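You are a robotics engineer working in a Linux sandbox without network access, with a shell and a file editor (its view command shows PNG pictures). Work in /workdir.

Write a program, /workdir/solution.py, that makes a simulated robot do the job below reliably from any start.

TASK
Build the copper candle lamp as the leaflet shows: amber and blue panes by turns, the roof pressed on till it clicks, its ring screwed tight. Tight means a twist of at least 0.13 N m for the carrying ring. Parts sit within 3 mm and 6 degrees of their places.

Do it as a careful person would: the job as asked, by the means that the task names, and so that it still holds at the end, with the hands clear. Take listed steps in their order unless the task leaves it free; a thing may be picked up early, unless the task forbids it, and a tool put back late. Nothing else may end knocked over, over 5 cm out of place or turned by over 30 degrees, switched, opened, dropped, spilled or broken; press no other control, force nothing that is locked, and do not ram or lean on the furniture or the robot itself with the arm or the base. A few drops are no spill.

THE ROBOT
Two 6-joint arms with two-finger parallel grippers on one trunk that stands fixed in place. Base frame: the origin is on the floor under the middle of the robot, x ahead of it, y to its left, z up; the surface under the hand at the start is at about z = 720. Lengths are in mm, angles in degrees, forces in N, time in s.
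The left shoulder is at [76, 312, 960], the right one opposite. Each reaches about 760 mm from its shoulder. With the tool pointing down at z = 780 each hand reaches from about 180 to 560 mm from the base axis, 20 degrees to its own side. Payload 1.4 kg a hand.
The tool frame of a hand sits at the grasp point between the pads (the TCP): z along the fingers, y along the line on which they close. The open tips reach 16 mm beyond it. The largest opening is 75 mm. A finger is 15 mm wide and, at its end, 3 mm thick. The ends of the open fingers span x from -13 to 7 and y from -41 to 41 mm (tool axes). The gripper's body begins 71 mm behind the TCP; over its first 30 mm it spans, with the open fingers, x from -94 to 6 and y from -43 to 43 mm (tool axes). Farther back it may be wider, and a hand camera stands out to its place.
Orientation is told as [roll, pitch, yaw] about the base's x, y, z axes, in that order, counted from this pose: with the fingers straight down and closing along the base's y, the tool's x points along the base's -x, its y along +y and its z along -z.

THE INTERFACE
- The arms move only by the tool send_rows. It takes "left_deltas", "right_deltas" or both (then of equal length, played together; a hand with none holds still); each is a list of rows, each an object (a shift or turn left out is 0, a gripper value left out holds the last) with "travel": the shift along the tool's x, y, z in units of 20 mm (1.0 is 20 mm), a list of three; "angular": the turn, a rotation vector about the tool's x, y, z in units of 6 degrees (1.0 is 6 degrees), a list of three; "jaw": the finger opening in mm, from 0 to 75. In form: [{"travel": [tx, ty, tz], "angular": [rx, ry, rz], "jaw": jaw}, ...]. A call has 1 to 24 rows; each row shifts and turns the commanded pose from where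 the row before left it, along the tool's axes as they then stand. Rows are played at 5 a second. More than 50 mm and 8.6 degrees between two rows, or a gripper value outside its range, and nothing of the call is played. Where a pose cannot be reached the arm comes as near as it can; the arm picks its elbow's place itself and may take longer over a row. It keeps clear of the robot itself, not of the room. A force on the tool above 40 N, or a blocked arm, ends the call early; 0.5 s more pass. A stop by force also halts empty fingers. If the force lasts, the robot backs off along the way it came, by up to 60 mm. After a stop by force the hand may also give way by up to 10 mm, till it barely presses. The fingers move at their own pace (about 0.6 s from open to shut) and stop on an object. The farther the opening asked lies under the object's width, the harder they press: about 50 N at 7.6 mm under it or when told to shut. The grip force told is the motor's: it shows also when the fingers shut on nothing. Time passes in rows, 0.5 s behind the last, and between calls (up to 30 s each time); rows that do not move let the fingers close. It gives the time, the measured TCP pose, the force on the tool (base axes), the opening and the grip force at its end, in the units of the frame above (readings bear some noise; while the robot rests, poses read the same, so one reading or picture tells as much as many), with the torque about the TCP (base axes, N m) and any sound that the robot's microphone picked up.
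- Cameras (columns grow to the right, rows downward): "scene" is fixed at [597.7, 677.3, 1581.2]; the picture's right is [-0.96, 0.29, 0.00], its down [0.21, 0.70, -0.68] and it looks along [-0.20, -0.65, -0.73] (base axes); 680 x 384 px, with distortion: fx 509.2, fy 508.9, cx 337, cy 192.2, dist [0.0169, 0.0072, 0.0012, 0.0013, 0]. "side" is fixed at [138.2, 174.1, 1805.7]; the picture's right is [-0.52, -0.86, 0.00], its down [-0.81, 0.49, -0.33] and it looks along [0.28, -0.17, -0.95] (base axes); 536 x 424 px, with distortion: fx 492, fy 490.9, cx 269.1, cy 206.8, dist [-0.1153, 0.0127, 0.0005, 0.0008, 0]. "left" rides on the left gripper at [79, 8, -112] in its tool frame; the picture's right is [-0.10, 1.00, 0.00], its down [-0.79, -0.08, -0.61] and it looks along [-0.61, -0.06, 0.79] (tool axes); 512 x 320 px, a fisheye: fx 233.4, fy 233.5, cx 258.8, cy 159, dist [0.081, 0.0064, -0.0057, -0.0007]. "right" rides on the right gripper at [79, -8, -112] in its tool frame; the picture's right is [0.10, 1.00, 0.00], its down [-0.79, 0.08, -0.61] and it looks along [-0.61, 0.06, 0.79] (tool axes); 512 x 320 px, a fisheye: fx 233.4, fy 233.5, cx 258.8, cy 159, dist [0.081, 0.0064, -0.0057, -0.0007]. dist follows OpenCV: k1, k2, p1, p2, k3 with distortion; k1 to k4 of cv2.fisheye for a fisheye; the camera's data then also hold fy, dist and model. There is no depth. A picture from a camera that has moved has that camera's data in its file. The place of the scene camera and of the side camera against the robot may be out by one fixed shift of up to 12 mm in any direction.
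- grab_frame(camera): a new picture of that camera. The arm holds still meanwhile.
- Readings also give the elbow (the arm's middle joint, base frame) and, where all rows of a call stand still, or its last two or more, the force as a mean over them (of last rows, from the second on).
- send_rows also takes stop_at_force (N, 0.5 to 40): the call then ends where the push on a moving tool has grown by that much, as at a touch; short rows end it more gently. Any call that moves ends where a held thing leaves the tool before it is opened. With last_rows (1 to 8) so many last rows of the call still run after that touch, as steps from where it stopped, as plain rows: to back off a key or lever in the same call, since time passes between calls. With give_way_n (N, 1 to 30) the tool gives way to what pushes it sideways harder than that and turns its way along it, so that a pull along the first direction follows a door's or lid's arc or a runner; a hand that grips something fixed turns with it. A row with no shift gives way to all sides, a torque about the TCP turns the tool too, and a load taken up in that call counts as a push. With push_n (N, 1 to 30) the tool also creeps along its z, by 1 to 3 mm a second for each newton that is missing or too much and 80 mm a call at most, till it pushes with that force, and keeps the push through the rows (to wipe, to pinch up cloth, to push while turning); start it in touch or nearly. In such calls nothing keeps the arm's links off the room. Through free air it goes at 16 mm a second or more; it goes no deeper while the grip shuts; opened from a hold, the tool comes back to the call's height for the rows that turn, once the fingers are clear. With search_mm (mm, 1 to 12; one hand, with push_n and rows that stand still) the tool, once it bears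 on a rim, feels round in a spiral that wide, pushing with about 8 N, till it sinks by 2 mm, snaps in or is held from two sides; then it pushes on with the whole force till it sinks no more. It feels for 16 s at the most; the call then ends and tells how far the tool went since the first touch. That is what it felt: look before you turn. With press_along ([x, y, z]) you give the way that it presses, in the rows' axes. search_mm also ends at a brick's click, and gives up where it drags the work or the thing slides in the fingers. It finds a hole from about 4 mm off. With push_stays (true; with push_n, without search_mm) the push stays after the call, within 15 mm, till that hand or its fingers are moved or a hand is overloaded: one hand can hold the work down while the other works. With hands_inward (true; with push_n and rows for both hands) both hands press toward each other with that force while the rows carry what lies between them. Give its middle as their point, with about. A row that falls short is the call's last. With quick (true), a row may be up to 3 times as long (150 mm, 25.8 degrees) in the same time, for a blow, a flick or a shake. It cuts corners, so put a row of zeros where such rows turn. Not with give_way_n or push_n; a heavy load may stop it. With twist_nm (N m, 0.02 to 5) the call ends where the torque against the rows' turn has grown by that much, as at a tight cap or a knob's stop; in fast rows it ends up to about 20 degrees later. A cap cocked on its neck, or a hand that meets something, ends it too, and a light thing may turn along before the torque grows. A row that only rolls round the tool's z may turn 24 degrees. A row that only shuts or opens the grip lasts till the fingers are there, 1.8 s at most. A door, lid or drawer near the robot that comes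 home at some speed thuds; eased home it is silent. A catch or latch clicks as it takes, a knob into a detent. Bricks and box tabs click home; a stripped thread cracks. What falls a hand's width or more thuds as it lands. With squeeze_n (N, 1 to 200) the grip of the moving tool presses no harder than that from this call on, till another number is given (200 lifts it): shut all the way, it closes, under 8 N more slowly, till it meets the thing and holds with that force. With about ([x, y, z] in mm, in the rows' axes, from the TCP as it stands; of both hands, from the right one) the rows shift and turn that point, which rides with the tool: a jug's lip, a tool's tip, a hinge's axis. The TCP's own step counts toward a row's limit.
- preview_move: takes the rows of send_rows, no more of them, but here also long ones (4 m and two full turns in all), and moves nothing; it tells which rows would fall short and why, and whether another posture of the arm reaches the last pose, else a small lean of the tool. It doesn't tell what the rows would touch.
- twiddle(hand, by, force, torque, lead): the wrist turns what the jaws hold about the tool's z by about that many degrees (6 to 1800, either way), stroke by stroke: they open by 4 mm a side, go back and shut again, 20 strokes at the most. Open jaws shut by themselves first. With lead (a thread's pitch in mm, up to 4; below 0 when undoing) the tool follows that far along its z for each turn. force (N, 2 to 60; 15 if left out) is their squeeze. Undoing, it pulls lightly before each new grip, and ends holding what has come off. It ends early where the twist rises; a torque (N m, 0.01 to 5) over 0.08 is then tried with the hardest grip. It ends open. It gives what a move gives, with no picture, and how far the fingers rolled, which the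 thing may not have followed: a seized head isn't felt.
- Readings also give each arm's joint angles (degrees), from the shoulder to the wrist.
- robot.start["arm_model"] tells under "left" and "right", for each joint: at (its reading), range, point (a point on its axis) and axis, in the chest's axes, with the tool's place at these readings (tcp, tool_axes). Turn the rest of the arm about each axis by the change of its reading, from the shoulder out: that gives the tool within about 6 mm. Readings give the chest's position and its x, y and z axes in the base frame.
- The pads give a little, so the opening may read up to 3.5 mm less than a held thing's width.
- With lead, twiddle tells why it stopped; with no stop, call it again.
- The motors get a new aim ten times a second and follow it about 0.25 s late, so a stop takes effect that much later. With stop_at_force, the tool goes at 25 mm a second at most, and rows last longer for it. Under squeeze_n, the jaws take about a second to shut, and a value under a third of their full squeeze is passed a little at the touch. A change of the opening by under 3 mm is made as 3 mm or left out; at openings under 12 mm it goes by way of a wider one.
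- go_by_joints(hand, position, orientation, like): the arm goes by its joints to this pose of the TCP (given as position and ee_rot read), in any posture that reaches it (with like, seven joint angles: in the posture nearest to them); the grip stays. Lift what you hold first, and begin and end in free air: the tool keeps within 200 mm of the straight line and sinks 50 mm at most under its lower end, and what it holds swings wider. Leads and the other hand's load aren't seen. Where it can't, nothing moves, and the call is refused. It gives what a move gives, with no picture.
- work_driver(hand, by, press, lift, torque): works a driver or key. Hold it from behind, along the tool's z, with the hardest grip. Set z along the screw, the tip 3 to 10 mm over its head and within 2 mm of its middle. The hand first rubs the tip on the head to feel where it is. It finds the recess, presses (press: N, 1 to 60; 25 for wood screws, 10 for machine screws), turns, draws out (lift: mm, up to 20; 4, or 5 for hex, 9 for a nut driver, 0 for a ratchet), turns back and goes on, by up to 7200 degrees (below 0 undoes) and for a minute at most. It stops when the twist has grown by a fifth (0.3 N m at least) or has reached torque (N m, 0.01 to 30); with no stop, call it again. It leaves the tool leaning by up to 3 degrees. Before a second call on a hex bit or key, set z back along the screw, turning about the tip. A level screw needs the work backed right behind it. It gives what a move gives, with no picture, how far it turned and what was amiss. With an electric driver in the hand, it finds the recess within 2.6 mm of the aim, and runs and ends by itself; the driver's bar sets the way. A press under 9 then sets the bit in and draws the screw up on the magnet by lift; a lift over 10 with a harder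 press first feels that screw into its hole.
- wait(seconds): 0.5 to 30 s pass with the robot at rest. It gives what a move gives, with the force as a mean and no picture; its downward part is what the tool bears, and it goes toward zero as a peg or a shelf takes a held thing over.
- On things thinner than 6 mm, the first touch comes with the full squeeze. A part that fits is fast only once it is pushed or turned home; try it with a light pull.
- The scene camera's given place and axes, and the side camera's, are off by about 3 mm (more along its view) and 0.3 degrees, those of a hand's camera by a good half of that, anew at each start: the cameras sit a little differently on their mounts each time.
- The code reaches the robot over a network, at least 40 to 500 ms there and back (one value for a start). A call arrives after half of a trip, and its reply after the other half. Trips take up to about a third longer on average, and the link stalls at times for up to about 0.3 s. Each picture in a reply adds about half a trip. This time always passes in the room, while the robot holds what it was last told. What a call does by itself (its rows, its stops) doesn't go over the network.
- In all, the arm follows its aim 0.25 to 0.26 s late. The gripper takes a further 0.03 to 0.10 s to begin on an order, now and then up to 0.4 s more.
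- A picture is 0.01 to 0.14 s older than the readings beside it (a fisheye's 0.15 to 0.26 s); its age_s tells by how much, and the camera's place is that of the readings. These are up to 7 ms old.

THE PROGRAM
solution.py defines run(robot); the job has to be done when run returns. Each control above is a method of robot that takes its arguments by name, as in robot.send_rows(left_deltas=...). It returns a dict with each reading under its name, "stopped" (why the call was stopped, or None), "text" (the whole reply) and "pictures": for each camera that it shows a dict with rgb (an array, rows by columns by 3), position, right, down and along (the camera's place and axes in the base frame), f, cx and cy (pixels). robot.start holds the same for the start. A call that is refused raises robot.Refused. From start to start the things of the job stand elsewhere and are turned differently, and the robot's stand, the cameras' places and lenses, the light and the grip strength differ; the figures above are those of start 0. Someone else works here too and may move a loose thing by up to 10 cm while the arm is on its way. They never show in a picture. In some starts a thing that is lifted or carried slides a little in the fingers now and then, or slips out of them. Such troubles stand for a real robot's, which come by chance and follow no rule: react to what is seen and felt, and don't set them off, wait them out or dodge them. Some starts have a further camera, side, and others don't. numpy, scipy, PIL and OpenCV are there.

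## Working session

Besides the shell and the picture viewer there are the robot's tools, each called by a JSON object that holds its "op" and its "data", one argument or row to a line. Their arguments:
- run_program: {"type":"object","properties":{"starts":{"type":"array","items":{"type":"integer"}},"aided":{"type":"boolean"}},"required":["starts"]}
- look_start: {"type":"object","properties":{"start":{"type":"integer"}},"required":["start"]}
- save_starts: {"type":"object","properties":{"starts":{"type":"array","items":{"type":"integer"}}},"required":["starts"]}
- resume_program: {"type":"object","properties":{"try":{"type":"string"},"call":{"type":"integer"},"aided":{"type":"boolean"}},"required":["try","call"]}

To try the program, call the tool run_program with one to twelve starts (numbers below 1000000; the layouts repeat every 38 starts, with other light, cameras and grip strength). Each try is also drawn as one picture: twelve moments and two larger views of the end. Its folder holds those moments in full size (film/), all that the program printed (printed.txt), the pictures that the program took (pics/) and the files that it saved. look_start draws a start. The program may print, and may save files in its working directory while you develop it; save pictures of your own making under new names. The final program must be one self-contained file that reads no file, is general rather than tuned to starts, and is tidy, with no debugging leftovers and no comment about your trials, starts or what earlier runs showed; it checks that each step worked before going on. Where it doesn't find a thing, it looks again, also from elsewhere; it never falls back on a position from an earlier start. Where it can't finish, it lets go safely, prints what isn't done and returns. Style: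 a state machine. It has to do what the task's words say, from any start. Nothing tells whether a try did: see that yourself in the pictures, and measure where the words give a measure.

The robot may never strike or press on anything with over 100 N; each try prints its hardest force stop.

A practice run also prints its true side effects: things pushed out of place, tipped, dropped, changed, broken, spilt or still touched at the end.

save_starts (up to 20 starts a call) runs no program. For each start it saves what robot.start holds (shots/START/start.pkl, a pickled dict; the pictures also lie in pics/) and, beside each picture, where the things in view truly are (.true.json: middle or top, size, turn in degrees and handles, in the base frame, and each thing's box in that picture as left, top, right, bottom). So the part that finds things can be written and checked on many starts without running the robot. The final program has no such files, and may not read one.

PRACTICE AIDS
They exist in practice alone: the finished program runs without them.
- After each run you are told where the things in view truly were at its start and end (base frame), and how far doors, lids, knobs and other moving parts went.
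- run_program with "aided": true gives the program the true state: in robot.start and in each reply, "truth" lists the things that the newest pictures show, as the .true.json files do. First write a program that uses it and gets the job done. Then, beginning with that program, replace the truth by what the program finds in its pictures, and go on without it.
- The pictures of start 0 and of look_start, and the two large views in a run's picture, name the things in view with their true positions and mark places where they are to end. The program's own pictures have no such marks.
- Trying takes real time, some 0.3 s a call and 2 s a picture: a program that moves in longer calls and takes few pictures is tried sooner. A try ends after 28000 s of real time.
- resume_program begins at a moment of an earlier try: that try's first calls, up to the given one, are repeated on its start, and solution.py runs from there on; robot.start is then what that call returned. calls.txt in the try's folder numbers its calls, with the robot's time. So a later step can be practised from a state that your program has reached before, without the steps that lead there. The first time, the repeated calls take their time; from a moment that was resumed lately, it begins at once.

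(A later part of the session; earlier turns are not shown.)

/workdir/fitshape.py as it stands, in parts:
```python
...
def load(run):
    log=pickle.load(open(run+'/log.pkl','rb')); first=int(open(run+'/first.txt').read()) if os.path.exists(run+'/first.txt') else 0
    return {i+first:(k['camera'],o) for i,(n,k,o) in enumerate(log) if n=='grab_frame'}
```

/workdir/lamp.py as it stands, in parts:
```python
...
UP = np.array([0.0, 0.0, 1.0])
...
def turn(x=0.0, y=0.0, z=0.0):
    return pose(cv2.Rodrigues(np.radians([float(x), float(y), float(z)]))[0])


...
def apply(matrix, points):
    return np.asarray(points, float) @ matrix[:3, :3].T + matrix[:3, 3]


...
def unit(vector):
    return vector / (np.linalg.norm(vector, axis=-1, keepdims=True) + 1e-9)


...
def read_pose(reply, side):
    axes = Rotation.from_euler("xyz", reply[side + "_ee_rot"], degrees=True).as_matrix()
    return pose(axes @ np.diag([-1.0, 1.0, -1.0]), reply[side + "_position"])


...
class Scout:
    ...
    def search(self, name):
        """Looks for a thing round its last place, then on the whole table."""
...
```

```bash
cd /workdir && cat src/f_plan.py
```

```text
# ---------------------------------------------------------------- planning

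STANDOFF = shift(z=-55)
ALL_ROUND = range(0, 360, 15)
SLOTS = [turn(z=30 + 60 * k) @ shift(SLOT_APOTHEM, 0, PANE_SEAT) for k in range(6)]
MEETINGS = np.random.default_rng(0).uniform((300, -200, 830, 0, 0, -120), (480, 200, 1000, 110, 75, 120), (1500, 6))
FIRST_STROKE = 90
HANDY = 0.2


class Handling:
    """How a part is held and where it goes.

    grips are tool poses in the part's frame, seats its poses in the lamp's frame.
    lift takes it clear of where it stood; hover is the height over its seat at which it clears the posts,
    entry the height at which it begins to go in, and drop the height at which it is let go.
    dip is how much farther the fingers feel their way before they shut.
    """

    def __init__(self, grips, width, squeeze, seats=(), lift=30, hover=30, entry=0.0, drop=0.0, dip=0.0):
        self.grips, self.width, self.squeeze, self.seats = grips, width, squeeze, seats
        self.lift, self.hover, self.entry, self.drop, self.dip = lift, hover, entry, drop, dip
        self.gape = min(width + 20, 66)


def grips_at(point, yaws, leans):
    """Tool poses, in a part's own frame, that bring the pads to either side of a point."""
    return [tool_pose(point, yaw, lean) @ shift(*-PAD) for yaw in yaws for lean in leans]


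def grips_across(height, beside, asides, leans):
    """Grips from the side on a part's axis, for when it lies on the table."""
    return [shift(z=height) @ turn(z=aside) @ turn(x=-90) @ grip
            for aside in asides for grip in grips_at((0, 0, beside), (90, -90), leans)]


def grips_over_face(heights, leans):
    """Grips that bring the fingertips to a pane's two edges, just clear of either face."""
    return [shift(z=height) @ turn(z=face) @ turn(y=90) @ tool_pose((0, 0, 3 + abs(lean) / 8), yaw, lean) @ shift(*-TIP)
            for height, face, yaw, lean in itertools.product(heights, (0, 180), (0, 180), leans)]


def seats_at(height, step):
    return [shift(z=height) @ turn(z=yaw) for yaw in range(0, 360, step)]


POST_GRIPS = [turn(z=60 * k) @ grip for k in range(6) for grip in grips_at((POST_RADIUS, 0, 106), (0, 180), (0, 12, 24, 36))]
HANDLING = {
    FRAME: Handling(POST_GRIPS, 18, 60, lift=5),
    HOLDER: Handling(grips_at((0, 0, 41), ALL_ROUND, (-36, -20, 0, 18, 24, 30, 36, 46)), 30, 35, seats_at(HOLDER_SEAT, 5),
                     hover=122, entry=FLOOR_HEIGHT - HOLDER_SEAT),
    CANDLE: Handling(grips_at((0, 0, 44), ALL_ROUND, (-36, -20, 0, 10, 18, 26, 34, 46)), 22, 15, seats_at(CANDLE_SEAT, 5),
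                     hover=94, entry=HOLDER_SEAT + HOLDER_HEIGHT - CANDLE_SEAT),
    ROOF: Handling(grips_at((0, 0, 74), range(0, 360, 10), (0, 15, 25, 35, 45)), 28, 60, seats_at(ROOF_SEAT, 60),
                   entry=POST_TOP - ROOF_SEAT),
    ROOFED_FRAME: Handling(grips_at((0, 0, ROOF_SEAT + 75), range(0, 360, 10), (10, 17, 24)), 28, 60, lift=40),
    RING: Handling(grips_at((0, 0, EYE_CENTRE + 4), (0, 180), (10, 20, 30, 40)), 2 * EYE_WIRE, 40, seats_at(RING_SEAT, 10),
                   lift=42, entry=ROOF_SEAT + STUD_TOP - RING_SEAT),
    **{shape: Handling(grips_at((0, 0, PANE_HEIGHT - 8), (0, 180), (0, 8, 16, 24, 32)), PANE_WIDTH, 18,
                       lift=100, hover=114, entry=POST_TOP - PANE_SEAT, drop=26) for shape in PANE.values()},
}
LYING = {
    HOLDER: Handling(grips_across(3, 0, (-16, 0, 16), range(-36, 37, 12)), 38, 35),
    CANDLE: Handling(grips_across(12, 3, (-16, 0, 16), range(-36, 37, 12)), 22, 15),
    RING: Handling(grips_across(1.5, 3, (-16, 0, 16), range(-48, 61, 12)), 22, 40),
    **{shape: Handling(grips_over_face((19, 34, 49, 64, 79), range(-30, 46, 15)), PANE_WIDTH, 18, lift=45, dip=9)
       for shape in PANE.values()},
}
RING_BY_RIM = Handling(grips_at((0, 0, EYE_CENTRE), (90, 270), (10, 20, 30, 40)), 2 * (EYE_RADIUS + EYE_WIRE) - 1, 40, lift=46)

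Plan = collections.namedtuple("Plan", "rating name arm grip seats meeting spot", defaults=(0,) + (None,) * 6)


def best_of(plans):
    return max([Plan(), *plans], key=lambda plan: plan.rating)


def handling_of(thing):
    return (LYING if thing.lying else HANDLING)[thing.shape]


def comfort(arm, tools, free_space):
    """How well an arm passes through some poses, from 0 to 1; below zero if it can't."""
    joints = [arm.joints_for(tool) for tool in tools]
    margin = min(joint_margin(each) for each in joints) - 1
    if margin < 0:
        return margin
    room = min(free_space(each) for each in joints) - 1
    if room < 0:
        return room
    untried = 1 - 0.8 * max(map(arm.shuns, tools))
    return untried * np.sqrt(min(margin, 25) / 25 * min(room, 12) / 12) * np.cos(np.radians(joints[0][5]) / 3)


class Planner:
    """Chooses arms, grips and places."""

    def __init__(self, job):
        self.arms, self.room, self.things = list(job.arms.values()), job.room, job.room.things

    def rate_pick(self, arm, name):
        """A function that rates a grip on a thing where it stands."""
        thing = self.things[name]
        handling = handling_of(thing)
        free_space, when_shut = (arm.gauge(opening, ignore=(name,), alone=True) for opening in (handling.gape, handling.width - 4))

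        def rate(grip):
            tool = thing.pose @ grip
            rating = comfort(arm, [tool, tool @ STANDOFF, shift(z=handling.lift) @ tool], free_space)
            return rating if rating > 0 and when_shut(arm.joints_for(tool)) > 0 else 0
        return rate

    def rate_place(self, arm, name):
        """A function that rates a grip and a seat for putting a part in."""
        frame, shape = self.things["frame"].pose, SHAPES[name]
        handling = HANDLING[shape]
        free_space, known = arm.gauge(handling.width + 8, ignore=(name,), alone=True), {}

        def rate(grip, seat):
            hand = seat @ grip
            key = tuple(np.round(hand, 2).ravel())
            if key not in known:
                moves = [shift(z=z) for z in np.linspace(handling.drop, handling.hover, 4)]
                if shape is RING:
                    moves += [turn(z=-share * FIRST_STROKE) for share in (0.5, 1)]
                between_posts = shape in (HOLDER, CANDLE) and abs(wrap(bearing(hand[:3, 1]), 60)) > 8
                known[key] = 0 if between_posts else max(comfort(arm, [frame @ move @ hand for move in moves], free_space), 0)
            return known[key]
        return rate

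    def picks(self, name):
        """All the ways of picking a thing up."""
        grips = handling_of(self.things[name]).grips
        plans = [Plan(rating, name, arm, grip) for arm in self.arms
                 for grip, rating in zip(grips, map(self.rate_pick(arm, name), grips))]
        return [plan for plan in plans if plan.rating > 0]

    def fitting(self, name, seats):
        """The best way of taking a part to one of its seats."""
        rates = {arm: self.rate_place(arm, name) for arm in self.arms}

        def placing(arm, grip):
            return max(rates[arm](grip, seat) for seat in seats)

        if not self.things[name].lying:
            return best_of(plan._replace(rating=plan.rating * placing(plan.arm, plan.grip), seats=seats) for plan in self.picks(name))
        ends = (STANDING, PANE_FLIP) if name in RACK_SLOTS else (STANDING,)
        takes = {arm: [Plan(placing(arm, grip), name, arm, end @ grip) for grip in HANDLING[SHAPES[name]].grips for end in ends]
                 for arm in self.arms}
        plans = [plan._replace(rating=plan.rating * best_of(takes[plan.arm.other]).rating) for plan in self.picks(name)]
        for plan in sorted(plans, key=lambda plan: -plan.rating):
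            meeting = self.meeting(plan, takes[plan.arm.other])
            if meeting:
                return plan._replace(seats=seats, meeting=meeting)
        return Plan()

    def meeting(self, pick, takes):
        """The giver's pose and the taker's grip for passing a part from hand to hand; None if there are none."""
        giver, taker = pick.arm, pick.arm.other
        gapes = LYING[SHAPES[pick.name]].gape, HANDLING[SHAPES[pick.name]].gape
        hand = hand_spheres(pick.grip, gapes[0])
        takes = [take for take in takes if take.rating > 0 and spheres_apart(hand, hand_spheres(take.grip, gapes[1])) > 4]
        inward, choices = -np.sign(SHOULDER[giver.side][1]), []
        for *at, yaw, lean, roll in MEETINGS if takes else ():
            tool = tool_pose(at, inward * yaw, lean) @ turn(z=roll)
            margin = min(giver.margin(tool, tool @ STANDOFF), 25)
            for take in takes if margin > 8 else ():
                other = tool @ inverse(pick.grip) @ take.grip
                score = take.rating * min(margin, taker.margin(other, other @ STANDOFF) - 3) * (1300 - at[2])
                choices.append((score, tool, other, take.grip))
        distances = self.room.gauge()
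        for score, tool, other, grip in sorted(choices, key=lambda choice: -choice[0]):
            both = giver.spheres(giver.joints_for(tool), gapes[0]), taker.spheres(taker.joints_for(other), gapes[1])
            if score > 0 and spheres_apart(*both) > 3 and all((distances(centres) - radii).min() > 35 for centres, radii in both):
                return tool, grip
        return None

    def pane(self, left):
        """The plan for the handiest pane of the colour that is due, rated by the hardest of all that are left."""
        filled = {round((bearing(self.things[name].place[:3, 3]) - 30) / 60) % 6: name for name in RACK_SLOTS if name not in left}
        orders = [list(zip(left, order)) for order in itertools.permutations(set(range(6)) - set(filled))
                  if len({(k + ("blue" in name)) % 2 for k, name in [*zip(order, left), *filled.items()]}) == 1]
        plans = {(name, k): self.fitting(name, [SLOTS[k], SLOTS[k] @ turn(z=180)]) for name, k in set().union(*orders)}
        best = max(([plans[pair] for pair in order] for order in orders), key=lambda scheme: sorted(plan.rating for plan in scheme))
        due = best_of(plan for plan in best if SHAPES.get(plan.name) is SHAPES[left[0]])
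        return due._replace(rating=min(plan.rating for plan in best))

    def part(self, left):
        """The plan for the first of the parts that are left."""
        if left[0] not in RACK_SLOTS:
            return self.fitting(left[0], HANDLING[SHAPES[left[0]]].seats)
        plan = self.pane([name for name in left if name in RACK_SLOTS])
        if self.can_slide(left) and plan.rating > 0:
            rating = min(plan.rating, self.outlook("roof"), self.outlook("ring"), 2 * HANDY)
            return plan._replace(rating=rating * 0.4 ** self.drawbacks())
        return plan

    @staticmethod
    def can_slide(left):
        """The frame is slid by a post, which the fingers can't get round once panes are in."""
        return set(RACK_SLOTS) <= set(left)

    def outlook(self, name):
        """How well the handier arm could put a part in, wherever that part now stands."""
        handling = HANDLING[SHAPES[name]]
        return max(rate(grip, seat) for rate in (self.rate_place(arm, name) for arm in self.arms)
                   for grip in handling.grips for seat in handling.seats)

    def drawbacks(self):
        """Counts one if the lamp would stand too far off for either hand to turn its ring, and one if it would block that ring."""
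        frame = self.things["frame"]
        far = max(np.linalg.norm((frame.centre - shoulder)[:2]) for shoulder in SHOULDER.values()) > 535
        frame.shape = ROOFED_FRAME
        blocked = best_of(self.picks("ring")).rating < HANDY
        frame.shape = FRAME
        return int(far) + int(blocked)

    def pressing(self):
        """The plan for pressing on the roof's knob: the wrist gives the least where the hand leans the least."""
        plan = best_of(pick._replace(rating=pick.rating * pick.grip[2, 2] ** 16) for pick in self.picks("frame"))
        if plan.arm is None:
            raise Trouble("no hand can press the roof on")
        return plan._replace(name="roof", seats=HANDLING[ROOF].seats)

    def stroke(self, snug):
        """The arm, handling, grip and angle for the next turn of the ring; a snug one would slip in a grip on its rim."""
        ring, strokes = self.things["ring"].pose, []
        for arm, handling in itertools.product(self.arms, [HANDLING[RING]] + [RING_BY_RIM] * (not snug)):
            free_space = arm.gauge(handling.gape, ignore=("ring",), alone=True)
            for grip in handling.grips:
                rating, way = 1, gap(arm.pose, ring @ grip)[0]
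                for angle in range(0, 181, 15):
                    tool = ring @ turn(z=-angle) @ grip
                    rating = min(rating, comfort(arm, [tool, shift(z=handling.lift) @ tool], free_space))
                    if rating > 0 and angle >= 30:
                        strokes.append((angle * rating / (200 + way), arm, handling, grip, angle))
        if not strokes:
            raise Trouble("no hand can turn the ring")
        return max(strokes, key=lambda stroke: stroke[0])[1:]

    # -- handier places

    def free_spots(self, shape, ignore=()):
        """Points of the table near the robot that have room for a shape, in mixed order but the cramped ones last."""
        spots = lattice(np.arange(max(self.room.front + 40, 280), 560, 20), np.arange(self.room.right + 110, 320, 20), (TABLE,))
        spots = np.random.default_rng(0).permutation(spots)
        room = self.room.gauge(ignore=("table", *ignore))(spots + 10 * UP) - np.ptp(shape.hull, axis=0)[:2].max() / 2
        return spots[room > 15][np.argsort(-np.minimum(room[room > 15], 45), kind="stable")]

    def free_place(self, arm, like, further=()):
        """A pose over a free spot, as high and as tilted as another, to which an arm can bring its part; None if there is none."""
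        shape, grip, free_space = arm.held.shape, inverse(arm.held.place), arm.gauge(arm.reading("opening") + 10)
        places = [shift(*spot[:2]) @ turn(z=yaw) @ shift(*-apply(like, shape.centre)[:2]) @ like
                  for spot in self.free_spots(shape) for yaw in (0, 45, -45)]
        return next((where for where in [*places, *further]
                     if comfort(arm, [where @ grip, shift(z=30) @ where @ grip], free_space) > 0.05), None)

    def moving(self, left):
        """A way of setting the next part down where it is handier."""
        if left[0] in RACK_SLOTS:
            return Plan()
        thing, picks = self.things[left[0]], self.picks(left[0])
        here, middle, best = thing.pose, thing.centre, Plan()
        for spot, yaw in zip(self.free_spots(thing.shape, left[:1])[:25], itertools.cycle((0, 40, -40, 80, -80))):
            thing.pose = shift(*spot[:2]) @ turn(z=yaw) @ shift(*-middle[:2]) @ here
            rates = {arm: self.rate_pick(arm, left[0]) for arm in self.arms}
            plan = best_of(pick._replace(rating=pick.rating * rates[pick.arm](pick.grip), spot=thing.pose) for pick in picks)
            if plan.rating > best.rating:
                best = best_of([best, plan._replace(rating=plan.rating * self.part(left).rating)])
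            if best.rating > HANDY:
                break
        thing.pose = here
        return best

    def frame_spots(self):
        """Free places that the frame can be slid to, the handiest first."""
        frame = self.things["frame"]
        here = frame.pose[:3, 3] * [1, 1, 0] + TABLE * UP
        others = {name: thing for name, thing in self.things.items() if frame not in (thing, thing.parent)}
        distances = solids_gauge([(thing.pose, thing.shape.solids) for thing in others.values()])
        spots = lattice(np.arange(max(self.room.front + 72, 290), 560, 8), np.arange(-200, 280, 8), (TABLE,))
        room = distances(np.linspace(here, spots, 15).reshape(-1, 3) + 10 * UP).reshape(15, -1)
        free = (room[-1] > 92) & (room.min(0) > min(86, room[0, 0] - 1))
        far = {side: np.linalg.norm((spots - shoulder)[:, :2], axis=1) for side, shoulder in SHOULDER.items()}
        cost = np.maximum(far["left"] - 400, 0) + np.maximum(far["right"] - 510, 0) + 0.1 * np.linalg.norm(spots - here, axis=1)
        for name in others.keys() & {"holder", "candle", "ring"}:
            cost += np.maximum(150 - np.linalg.norm(spots - others[name].centre, axis=1), 0)
        yaw = bearing(frame.pose[:3, 0])
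        return [shift(*spot) @ turn(z=yaw + wrap(bearing(spot - SHOULDER["left"]) + 30 - yaw, 60))
                for spot in spots[free][np.argsort(cost[free])][:40:4]]

    def sliding(self, left):
        """A way of sliding the frame to a handier place, rated by the plan for the next part from there."""
        frame, picks = self.things["frame"], self.picks("frame") if self.can_slide(left) else []
        inside = [name for name, thing in self.things.items() if frame in (thing, thing.parent)]
        free_space = {arm: arm.gauge(HANDLING[FRAME].gape, ignore=inside, alone=True) for arm in self.arms}
        here, best, blocked = frame.pose, Plan(), not self.picks(left[0])
        for spot in self.frame_spots():
            way = [between(here, spot, share) for share in (0.3, 0.6, 1)] + [shift(z=30) @ spot]
            plan = best_of(pick._replace(rating=pick.rating * comfort(pick.arm, [each @ pick.grip for each in way], free_space[pick.arm]))
                           for pick in picks)
            if plan.rating > 0:
                frame.pose = spot
                rating = self.part(left).rating or 0.04 * bool(blocked and self.picks(left[0]))
                best = best_of([best, plan._replace(rating=rating, spot=spot)])
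                frame.pose = here
                if best.rating > HANDY:
                    break
        return best
```

```bash
cd /workdir && python3 -c "
import pickle
log=pickle.load(open('runs/038_start64/log.pkl','rb'))
for n in (66,96,110,124):
    print(n,log[n][1], log[n][2]['clock']-log[n-1][2]['clock']); print('\n'.join(l for l in log[n][2]['text'].split('\n') if not l.startswith('left') and 'chest' not in l and 'joint' not in l and 'elbow' not in l)); print('  before', log[n-1][2].get('right_position'),log[n-1][2].get('right_ee_rot'))
"; for d in runs/03[0158]_*; do echo "$d: $(awk '/STATE put_in \[.(candle|holder)/{f=1; printf "\n   %s ",$4} /STATE choose/{f=0} f&&/ rel /{last=$3" "$4" "$5} f&&/ press /{printf "| %s -> ",last; sub(/.*touch: /,""); printf "%s ",$0}' $d/log.txt)"; done | grep -v "^runs" | cut -c1-200
```

```text
   ['holder'] | [-0.2 0.2 24.8 -> [0.3, -0.3, 0.0]'] 
   ['candle'] | [-0.8 0.5 64.1 -> [0.0, -0.1, -0.6]'] 
   ['holder'] | [-0.1 0.7 25.1 -> [0.3, -0.4, 0.0]'] 
   ['candle'] | [0.6 -0.2 65.5 -> [0.5, -0.3, -0.3]'] 
   ['holder'] | [0.6 -0.2 24.9 -> [0.0, -0.3, -0.1]'] 
   ['candle'] | [0.7 -0.7 63.2 -> [-0.1, -0.4, 0.0]'] 
   ['holder'] | [-0.1 -0.1 23.6 -> [0.4, -0.1, -0.2]'] 
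   ['candle'] | [0.6 0.1 62.5 -> [0.7, 0.8, -0.4]'] 
   ['holder'] | [-0.4 -0.4 22.6 -> [0.1, 0.0, -0.1]'] 
   ['candle'] | [0.3 -0.9 62.8 -> [0.3, -0.1, -0.1]'] | [-0.3 -0.6 62.8 -> [0.1, -0.2, -0.3]'] 
   ['holder'] | [0.5 -0.6 25.3 -> [0.3, 0.3, 0.0]'] 
   ['holder'] | [-2.1 -0.2 20.8 -> [1.5, 0.2, -6.9]'] 
   ['candle'] | [0.0 -0.4 65.1 -> [0.3, 0.0, -0.2]'] 
   ['holder'] | [0.8 -0.8 24.1 -> [0.2, 0.2, -0.3]'] 
   ['candle'] | [1.2 0.1 64.2 -> [0.0, 0.3, -0.2]'] | [0.7 0.4 62.0 -> [0.2, 0.4, -0.2]'] | [0.5 0.9 61.4 -> [0.3, 0.7, -0.2]'] 
   ['candle'] | [0.9 0.7 62.9 -> [-0.8, 0.9, -0.5]'] | [1.0 -0.5 62.3 -> [1.8, -0.8, 0.0]'] | [0.5 0.7 62.0 -> [-2.5, 1.0, -17.7]'] 
   ['candle'] | [-0.7 0.0 62.7 -> [0.3, 0.6, -0.1]'] | [-0.3 1.0 53.6 -> [0.1, 0.6, -0.2]'] | [-0.3 1.1 54.4 -> [0.3, 0.5, -0.1]'] 
   ['candle'] | [0.1 1.1 61.4 -> [0.3, 0.5, -0.2]'] | [-0.5 0.3 54.0 -> [0.4, 0.4, -0.1]'] | [0.7 -1.0 59.2 -> [0.2, 0.4, -0.1]'] 
   ['candle'] | [-0.3 0.5 61.9 -> [0.7, -0.6, -6.7]'] | [0.1 0.5 57.5 -> [0.5, -0.5, -5.4]'] | [-0.2 0.5 61.0 -> [0.5, 0.1, 0.0]'] 
   ['candle'] | [0.7 0.7 61.8 -> [-0.1, 1.2, -3.5]'] | [0.6 0.8 59.4 -> [0.4, 0.7, -0.1]'] | [0.2 -0.6 53.4 -> [0.4, 0.3, 0.0]'] 
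   ['candle'] | [0.9 0.2 62.6 -> [0.7, 0.6, -3.4]'] | [0.5 0.9 50.4 -> [0.0, 0.0, 0.0]'] | [0.6 -0.3 52.9 -> [0.1, 0.2, -0.1]'] 
   ['holder'] | [0.2 0.5 24.3 -> [0.3, 0.0, -0.2]'] 
   ['candle'] | [-1.1 0.3 61.5 -> [0.5, 0.7, -0.7]'] 
   ['holder'] 
   ['holder'] | [-0.4 -0.2 22.7 -> [0.0, 0.4, -0.4]'] 
   ['candle'] | [0.2 0.1 63.1 -> [0.3, 0.0, -0.1]'] | [-0.4 1.0 60.4 -> [0.2, 0.1, -0.2]'] 
   ['holder'] | [-1.0 -0.2 25.5 -> [-0.1, -0.3, 0.0]'] 
   ['candle'] | [0.0 -0.3 62.8 -> [0.2, -0.3, -0.1]'] 
   ['holder'] | [0.2 0.7 24.4 -> [1.8, 0.1, -0.6]'] 
   ['candle'] | [-0.7 -0.2 61.3 -> [0.1, -0.3, -0.4]'] 
   ['holder'] | [0.4 0.7 26.8 -> [0.1, 0.2, -0.1]'] 
   ['candle'] | [-0.2 0.8 61.9 -> [0.2, -0.3, -0.3]'] 
   ['holder'] | [2.7 1.6 27.2 -> [0.2, 0.1, 0.1]'] 
   ['candle'] | [-0.6 0.9 62.2 -> [0.1, 0.0, -0.2]'] 
   ['holder'] | [-0.8 -0.6 26.7 -> [0.2, 0.2, 0.1]'] 
   ['candle'] | [0.6 0.8 62.3 -> [0.1, 0.0, -0.4]'] 
   ['holder'] | [0.0 1.1 20.9 -> [0.0, -0.1, -0.2]'] 
   ['candle'] | [1.0 -0.1 63.1 -> [-6.3, 1.3, -18.1]'] 
   ['holder'] | [-0.2 0.8 26.5 -> [0.4, -0.1, 0.1]'] 
   ['candle'] | [1.1 0.4 63.8 -> [0.1, -0.1, -0.5]'] 
   ['holder'] | [-0.9 -0.4 27.0 -> [0.4, -0.2, 0.1]'] 
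   ['candle'] | [-0.1 -0.1 60.9 -> [0.3, -0.3, -0.6]'] 
   ['holder'] | [-0.5 0.1 24.5 -> [0.4, 0.0, -0.2]'] 
   ['candle'] | [0.0 0.3 63.7 -> [0.1, -0.2, -0.2]'] 
   ['holder'] | [0.1 -1.0 26.2 -> [0.4, 0.8, -0.4]'] 
   ['candle'] | [-0.4 0.2 61.6 -> [2.3, -0.4, 0.1]'] 
   ['holder'] | [-0.8 0.2 24.1 -> [0.5, 0.1, -0.2]'] 
   ['candle'] | [0.6 0.1 64.2 -> [0.0, 0.0, -0.4]'] 
   ['holder'] | [-1.0 -0.5 24.3 -> [0.6, -0.1, -0.2]'] 
   ['candle'] | [-0.3 0.3 62.9 -> [0.7, -0.7, -0.4]'] 
   ['holder'] | [-0.2 0.3 25.8 -> [1.0, -0.5, 0.2]'] 
   ['candle'] | [0.8 -0.4 63.7 -> [0.5, -0.3, -0.4]'] 
   ['holder'] | [0.6 -1.0 23.7 -> [0.2, -0.3, -0.3]'] 
   ['candle'] | [-1.1 0.2 62.3 -> [0.2, 0.4, -0.4]'] 
   ['holder'] | [0.9 0.2 25.4 -> [-0.1, 0.0, -0.1]'] 
   ['candle'] | [-0.7 0.3 61.5 -> [0.3, 2.0, -0.4]'] | [-1.5 0.8 60.5 -> [1.5, 1.9, -0.7]'] | [-3.6 0.6 61.8 -> [-12.2, 0.4, -32.3]'] 
   ['holder'] 
   ['holder'] | [0.2 0.1 24.8 -> [0.6, 0.2, -0.1]'] 
   ['candle'] | [0.8 0.1 64.7 -> [0.5, 0.7, -0.4]'] | [-0.4 0.7 62.0 -> [4.2, -1.8, -8.2]'] Traceback (most recent call last):
  File "<string>", line 5, in <module>
    print(n,log[n][1], log[n][2]['clock']-log[n-1][2]['clock']); print('\n'.join(l for l in log[n][2]['text'].split('\n') if not l.startswith('left') and 'chest' not in l and 'joint' not in l and 'elbow' not in l)); print('  before', log[n-1][2].get('right_position'),log[n-1][2].get('right_ee_rot'))
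                                          ~~~~~~~~~~~^^^^^^^^^
KeyError: 'clock'
```

```bash
cd /workdir && cat > tmp/presses.py <<'E'
import pickle,sys,glob
for run in sys.argv[1:]:
    log=pickle.load(open(f'runs/{run}/log.pkl','rb'))
    last=None
    for n,(name,k,o) in enumerate(log):
        if 'search_mm' in k and n<150:
            side='left' if 'left_deltas' in k else 'right'
            import numpy as np
            print(run,n,'dt %.1f'%(o['clock']-last['clock']),'move',np.round(np.subtract(o[side+'_position'],last[side+'_position']),1),'rot',np.round(np.subtract(o[side+'_ee_rot'],last[side+'_ee_rot']),1),'F0',last[side+'_force'],'F',o[side+'_force'],(o['stopped'] or '')[:60])
        if 'clock' in o: last=o
E
python3 tmp/presses.py 038_start6{0,1,2,3,4,5} 035_start{53,56,57,59}; python3 -c "
import pickle
log=pickle.load(open('runs/038_start64/log.pkl','rb'))
print(log[96][2]['text'])
" | grep -v "^left\|chest"; grep -n "CANDLE\|HOLDER" src/b_shapes.py
```

```text
038_start60 71 dt 19.3 move [  0.7   0.4 -12.7] rot [-0.1 -1.8 -0.2] F0 [0.4, 0.4, -0.3] F [0.7, 0.1, 7.5] 
038_start60 103 dt 20.1 move [ -1.2   0.6 -25.4] rot [ 0.1 -3.4 -0.4] F0 [1.6, 1.0, 0.4] F [1.9, 1.4, 6.9] 
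038_start61 68 dt 18.4 move [  0.    0.9 -12.4] rot [ 0.4 -2.8  0.2] F0 [0.7, 0.6, -0.8] F [1.1, -0.1, 5.7] 
038_start61 90 dt 18.8 move [  2.1  -2.  -21.1] rot [ 0.6 -2.6 -0.9] F0 [0.1, 0.2, 0.6] F [-1.6, -0.2, 4.8] 
038_start62 122 dt 18.7 move [  1.8  -1.9 -13.6] rot [ 0.3 -1.6  0.3] F0 [-0.1, -0.3, 0.6] F [1.3, 0.6, 7.6] 
038_start62 149 dt 18.9 move [ -0.2   0.  -22.4] rot [-0.3 -2.6 -0.5] F0 [-0.4, -0.1, 1.2] F [0.3, -1.8, 4.9] 
038_start63 92 dt 18.9 move [ -1.1   0.2 -13.2] rot [-0.1 -2.4  0.8] F0 [-1.4, 0.7, -1.8] F [-0.3, -0.2, 4.1] 
038_start63 118 dt 19.8 move [  0.1   1.7 -20.8] rot [-0.9 -1.7 -0.2] F0 [-0.2, 0.8, 0.9] F [1.7, -1.5, 8.6] 
038_start64 66 dt 18.2 move [ -0.8   0.5 -12.5] rot [-0.2 -0.8 -0.3] F0 [-0.5, 0.0, 0.9] F [2.0, 1.8, 8.0] 
038_start64 96 dt 17.4 move [-1.9  4.4 -2.5] rot [ 0.  -2.4 -0.4] F0 [-1.8, -0.6, -0.7] F [-4.0, -3.6, 4.6] 
038_start64 110 dt 17.7 move [ 0.6  3.  -2.1] rot [ 1.1 -3.3 -1.3] F0 [4.4, 2.8, 0.0] F [2.5, 2.2, 6.6] 
038_start64 124 dt 15.7 move [-11.1   3.3 -35. ] rot [ 0.3 -0.6  0.2] F0 [1.8, 0.3, 0.0] F [-0.8, 0.0, 2.2] stopped in row 2 (right hand): it sank and bears again, or i
038_start65 95 dt 18.8 move [  0.2   0.5 -12. ] rot [-0.5 -1.4  0.5] F0 [-3.2, 2.6, -0.4] F [-3.5, 2.1, 6.1] 
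038_start65 117 dt 19.0 move [ -0.3   0.6 -12.4] rot [-0.3 -2.7 -0.2] F0 [-0.1, 0.8, 0.8] F [-2.2, 1.4, 4.7] 
038_start65 131 dt 19.4 move [  3.6  -3.4 -17.5] rot [-1.1 -1.6  0.2] F0 [2.1, -0.7, -1.0] F [-1.3, 0.5, 0.7] stopped in row 2 (left hand): it sank and bears again, or is
035_start53 69 dt 18.1 move [ 0.8 -0.9 -9.6] rot [ 0.3 -1.9  0.4] F0 [-1.2, 0.3, -1.0] F [2.9, -1.4, 7.3] 
035_start53 95 dt 14.2 move [ -4.8  -0.9 -18.8] rot [ 3.  -0.9 -0.7] F0 [-2.0, 1.0, 0.4] F [-0.1, 1.8, 0.1] stopped in row 2 (left hand): it sank and bears again, or is
035_start56 65 dt 18.3 move [ -0.1  -0.8 -13.7] rot [ 0.3 -1.8 -0.3] F0 [0.6, 1.1, 0.5] F [2.4, -0.7, 6.3] 
035_start56 93 dt 18.9 move [ -1.7  -2.6 -20. ] rot [-0.2 -2.7 -0.8] F0 [-0.3, 0.4, -1.7] F [2.8, -2.0, 5.3] 
035_start57 89 dt 19.1 move [ -0.5  -1.1 -13.1] rot [-0.5 -1.7  0.6] F0 [-0.4, -0.2, -0.5] F [-3.0, 1.9, 6.3] 
035_start57 111 dt 20.1 move [  0.9  -0.3 -21.7] rot [ 0.2 -1.4 -0.7] F0 [0.6, 0.1, 0.6] F [1.9, -1.6, 6.0] 
035_start59 63 dt 18.1 move [  0.3   0.8 -14.1] rot [-0.6 -1.1 -1. ] F0 [0.4, -0.5, 1.0] F [-5.0, -3.5, 4.4] 
035_start59 89 dt 18.7 move [  3.7  -1.1 -21.1] rot [ 0.6 -1.7 -0.5] F0 [-2.3, -1.6, -0.6] F [-0.3, 2.7, 6.8] 
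clock: 167.6
right_position: [498.2, 26.8, 839.5]
right_ee_rot: [1.7, -30.8, 4.6]
right_force: [-4.0, -3.6, 4.6]
right_mean force: [0.46, -0.27, 6.15]
right_ft_torque: [-0.02, -0.02, -0.04]
right_opening: 21.0
right_grasp_force: 12.4
right_joint angles: [39.1, 50.8, 0.0, 65.9, 36.2, 105.4, 30.3]
right_elbow: [234.1, -157.9, 1127.0]
right joints allow a turn about the tool's z of: [80.0, -150.0]
the right tool went since the first touch: [0.3, 2.0, -0.4]
115:HOLDER_HEIGHT, CANDLE_HEIGHT, KNOB_TOP, STUD_TOP = 46.0, 56.0, 82.6, 91.0
118:HOLDER_SEAT, CANDLE_SEAT, PANE_SEAT, ROOF_SEAT, RING_SEAT, THREAD_START = 13.0, 41.0, 20.0, 111.0, 195.0, 198.0
146:    pieces = [lathed((19, 0), (19, 7), (6.5, 13)), lathed((6.5, 7), (6.5, 25)), lathed((15, 23.5), (15, HOLDER_HEIGHT))]
149:    return Shape(brass, pieces, [cylinder(19, 0, 12), cylinder(15, 0, HOLDER_HEIGHT)], [(STANDING, 1), (lying, 360)],
157:    return Shape(wax, [lathed((11, 0), (11, CANDLE_HEIGHT))], [cylinder(11, 0, 61)], [(STANDING, 1), (lying, 180)], core, halo)
186:FRAME, ROOF, HOLDER, CANDLE, RING = frame_shape(), roof_shape(), holder_shape(), candle_shape(), ring_shape()
205:SHAPES = {"frame": FRAME, "roof": ROOF, "holder": HOLDER, "candle": CANDLE, "ring": RING, "rack": RACK,
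```

```bash
cd /workdir && cat > tmp/cerr.py <<'E'
import re,glob,pickle,sys,numpy as np
sys.path.insert(0,'/workdir')
from lamp import *
for what in ('holder','candle'):
  rows=[]
  for d in sorted(glob.glob('runs/03[015]_*')):
    txt=open(d+'/log.txt').read().split('\n'); on=False; log=None; errs=[]
    for l in txt:
        if 'STATE' in l:
            if on and errs: break
            on = 'put_in' in l and what in l
            if on: side='left' if ' left ' in l else 'right'
        if not on: continue
        if 'press' in l: break
        m=re.search(r'see frame \S+ \[(\S+) (\S+) (\S+) yaw (\S+)',l)
        if m: fy=float(m[4])
        m=re.search(r'\[(\d+)\]\s+rel \[(\S+) (\S+) (\S+) yaw.*true \[\s*(\S+)\s+(\S+)\s*\] z(\S+)',l)
        if m:
            if log is None: log=pickle.load(open(d+'/log.pkl','rb'))
            n=int(m[1]); T=read_pose(log[n-1][2],side)
            est=apply(turn(z=fy),np.array([float(m[2]),float(m[3]),float(m[4])]))
            tr=np.array([float(m[5]),float(m[6]),float(m[7])])
            e=tr-est; y=unit(T[:3,1]*[1,1,0]); x=np.cross(y,UP); x*=np.sign(x@T[:3,0])
            if est[2]<100: errs.append((e@x,e@y,e[2],np.degrees(np.arccos(-T[2,2]))))
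    if errs: rows.append(np.mean(errs,0)); print(what,d[5:],len(errs),np.mean(errs,0).round(1))
  print('mean',np.mean(rows,0).round(2),'sd',np.std(rows,0).round(2))
E
python3 tmp/cerr.py
```

```text
holder 030_start1 3 [ 1.7  1.  -0.5 22.2]
holder 030_start14 2 [ 1.1 -1.   0.4 25.4]
holder 030_start3 3 [ 0.5 -0.8  0.3 29.6]
holder 030_start8 4 [ 2.1 -0.4  0.3 22.6]
holder 031_start11 3 [ 0.3  0.4 -0.7 25.8]
holder 031_start12 2 [ 0.3  0.4 -0.8 25.4]
holder 031_start16 7 [ 3.  -0.   2.2 26.9]
holder 031_start2 6 [ 0.8 -0.9 -0.1 27.5]
holder 031_start20 4 [ 3.5  1.4  2.5 26.7]
holder 031_start4 3 [-2.2  2.1 -0.6 23.1]
holder 031_start5 2 [ 1.5  0.2  0.6 25.2]
holder 031_start6 4 [ 0.   0.4 -0.7 20.6]
holder 031_start7 2 [ 0.7  0.5 -0.6 24.4]
holder 031_start9 7 [ 0.5 -0.  -0.2 23.7]
holder 035_start41 2 [-0.3 -0.5  0.3 21.5]
holder 035_start53 5 [ 0.8 -0.4  0.3 25.4]
holder 035_start55 2 [ 0.7 -0.2  0.4 25.3]
holder 035_start56 2 [ 1.   0.1 -0.6 24.7]
holder 035_start57 7 [ 0.9  0.2  0.9 26.4]
holder 035_start59 2 [ 0.7 -0.1 -0.8 20.6]
mean [ 0.88  0.11  0.14 24.66] sd [1.16 0.73 0.9  2.29]
candle 030_start1 2 [ 1.1 -0.5 -1.  20.9]
candle 030_start14 2 [-0.4  0.5 -2.4 23.9]
candle 030_start3 3 [ 0.2 -0.1 -0.6 31.5]
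candle 030_start8 3 [-0.5 -0.1 -2.8 24.6]
candle 031_start11 3 [-2.8  0.4 -2.8 26.1]
candle 031_start16 2 [ 1.4  0.1 -0.3 21.4]
candle 031_start2 2 [-2.8 -0.4 -3.4 19.4]
candle 031_start20 3 [-1.4 -0.7 -2.8 36.1]
candle 031_start4 2 [-1.6  0.  -2.9 14.7]
candle 031_start5 5 [ 1.4 -0.6 -0.3 19.1]
candle 031_start6 2 [-0.1 -1.  -3.1 17.3]
candle 031_start7 4 [-1.1 -0.3 -2.8 26. ]
candle 031_start9 4 [-0.5 -0.5 -1.6 20.1]
candle 035_start41 4 [-0.3 -0.  -2.2 24.8]
candle 035_start53 4 [-2.7 -0.7 -3.3 27.1]
candle 035_start55 3 [-0.5 -0.7 -1.8 26.2]
candle 035_start56 5 [-0.9  0.7 -2.1 26.7]
candle 035_start57 2 [ 0.7  0.4 -1.2 19.8]
candle 035_start59 4 [-0.2 -0.6 -1.  32.7]
mean [-0.58 -0.21 -2.03 24.12] sd [1.25 0.47 0.99 5.31]
```

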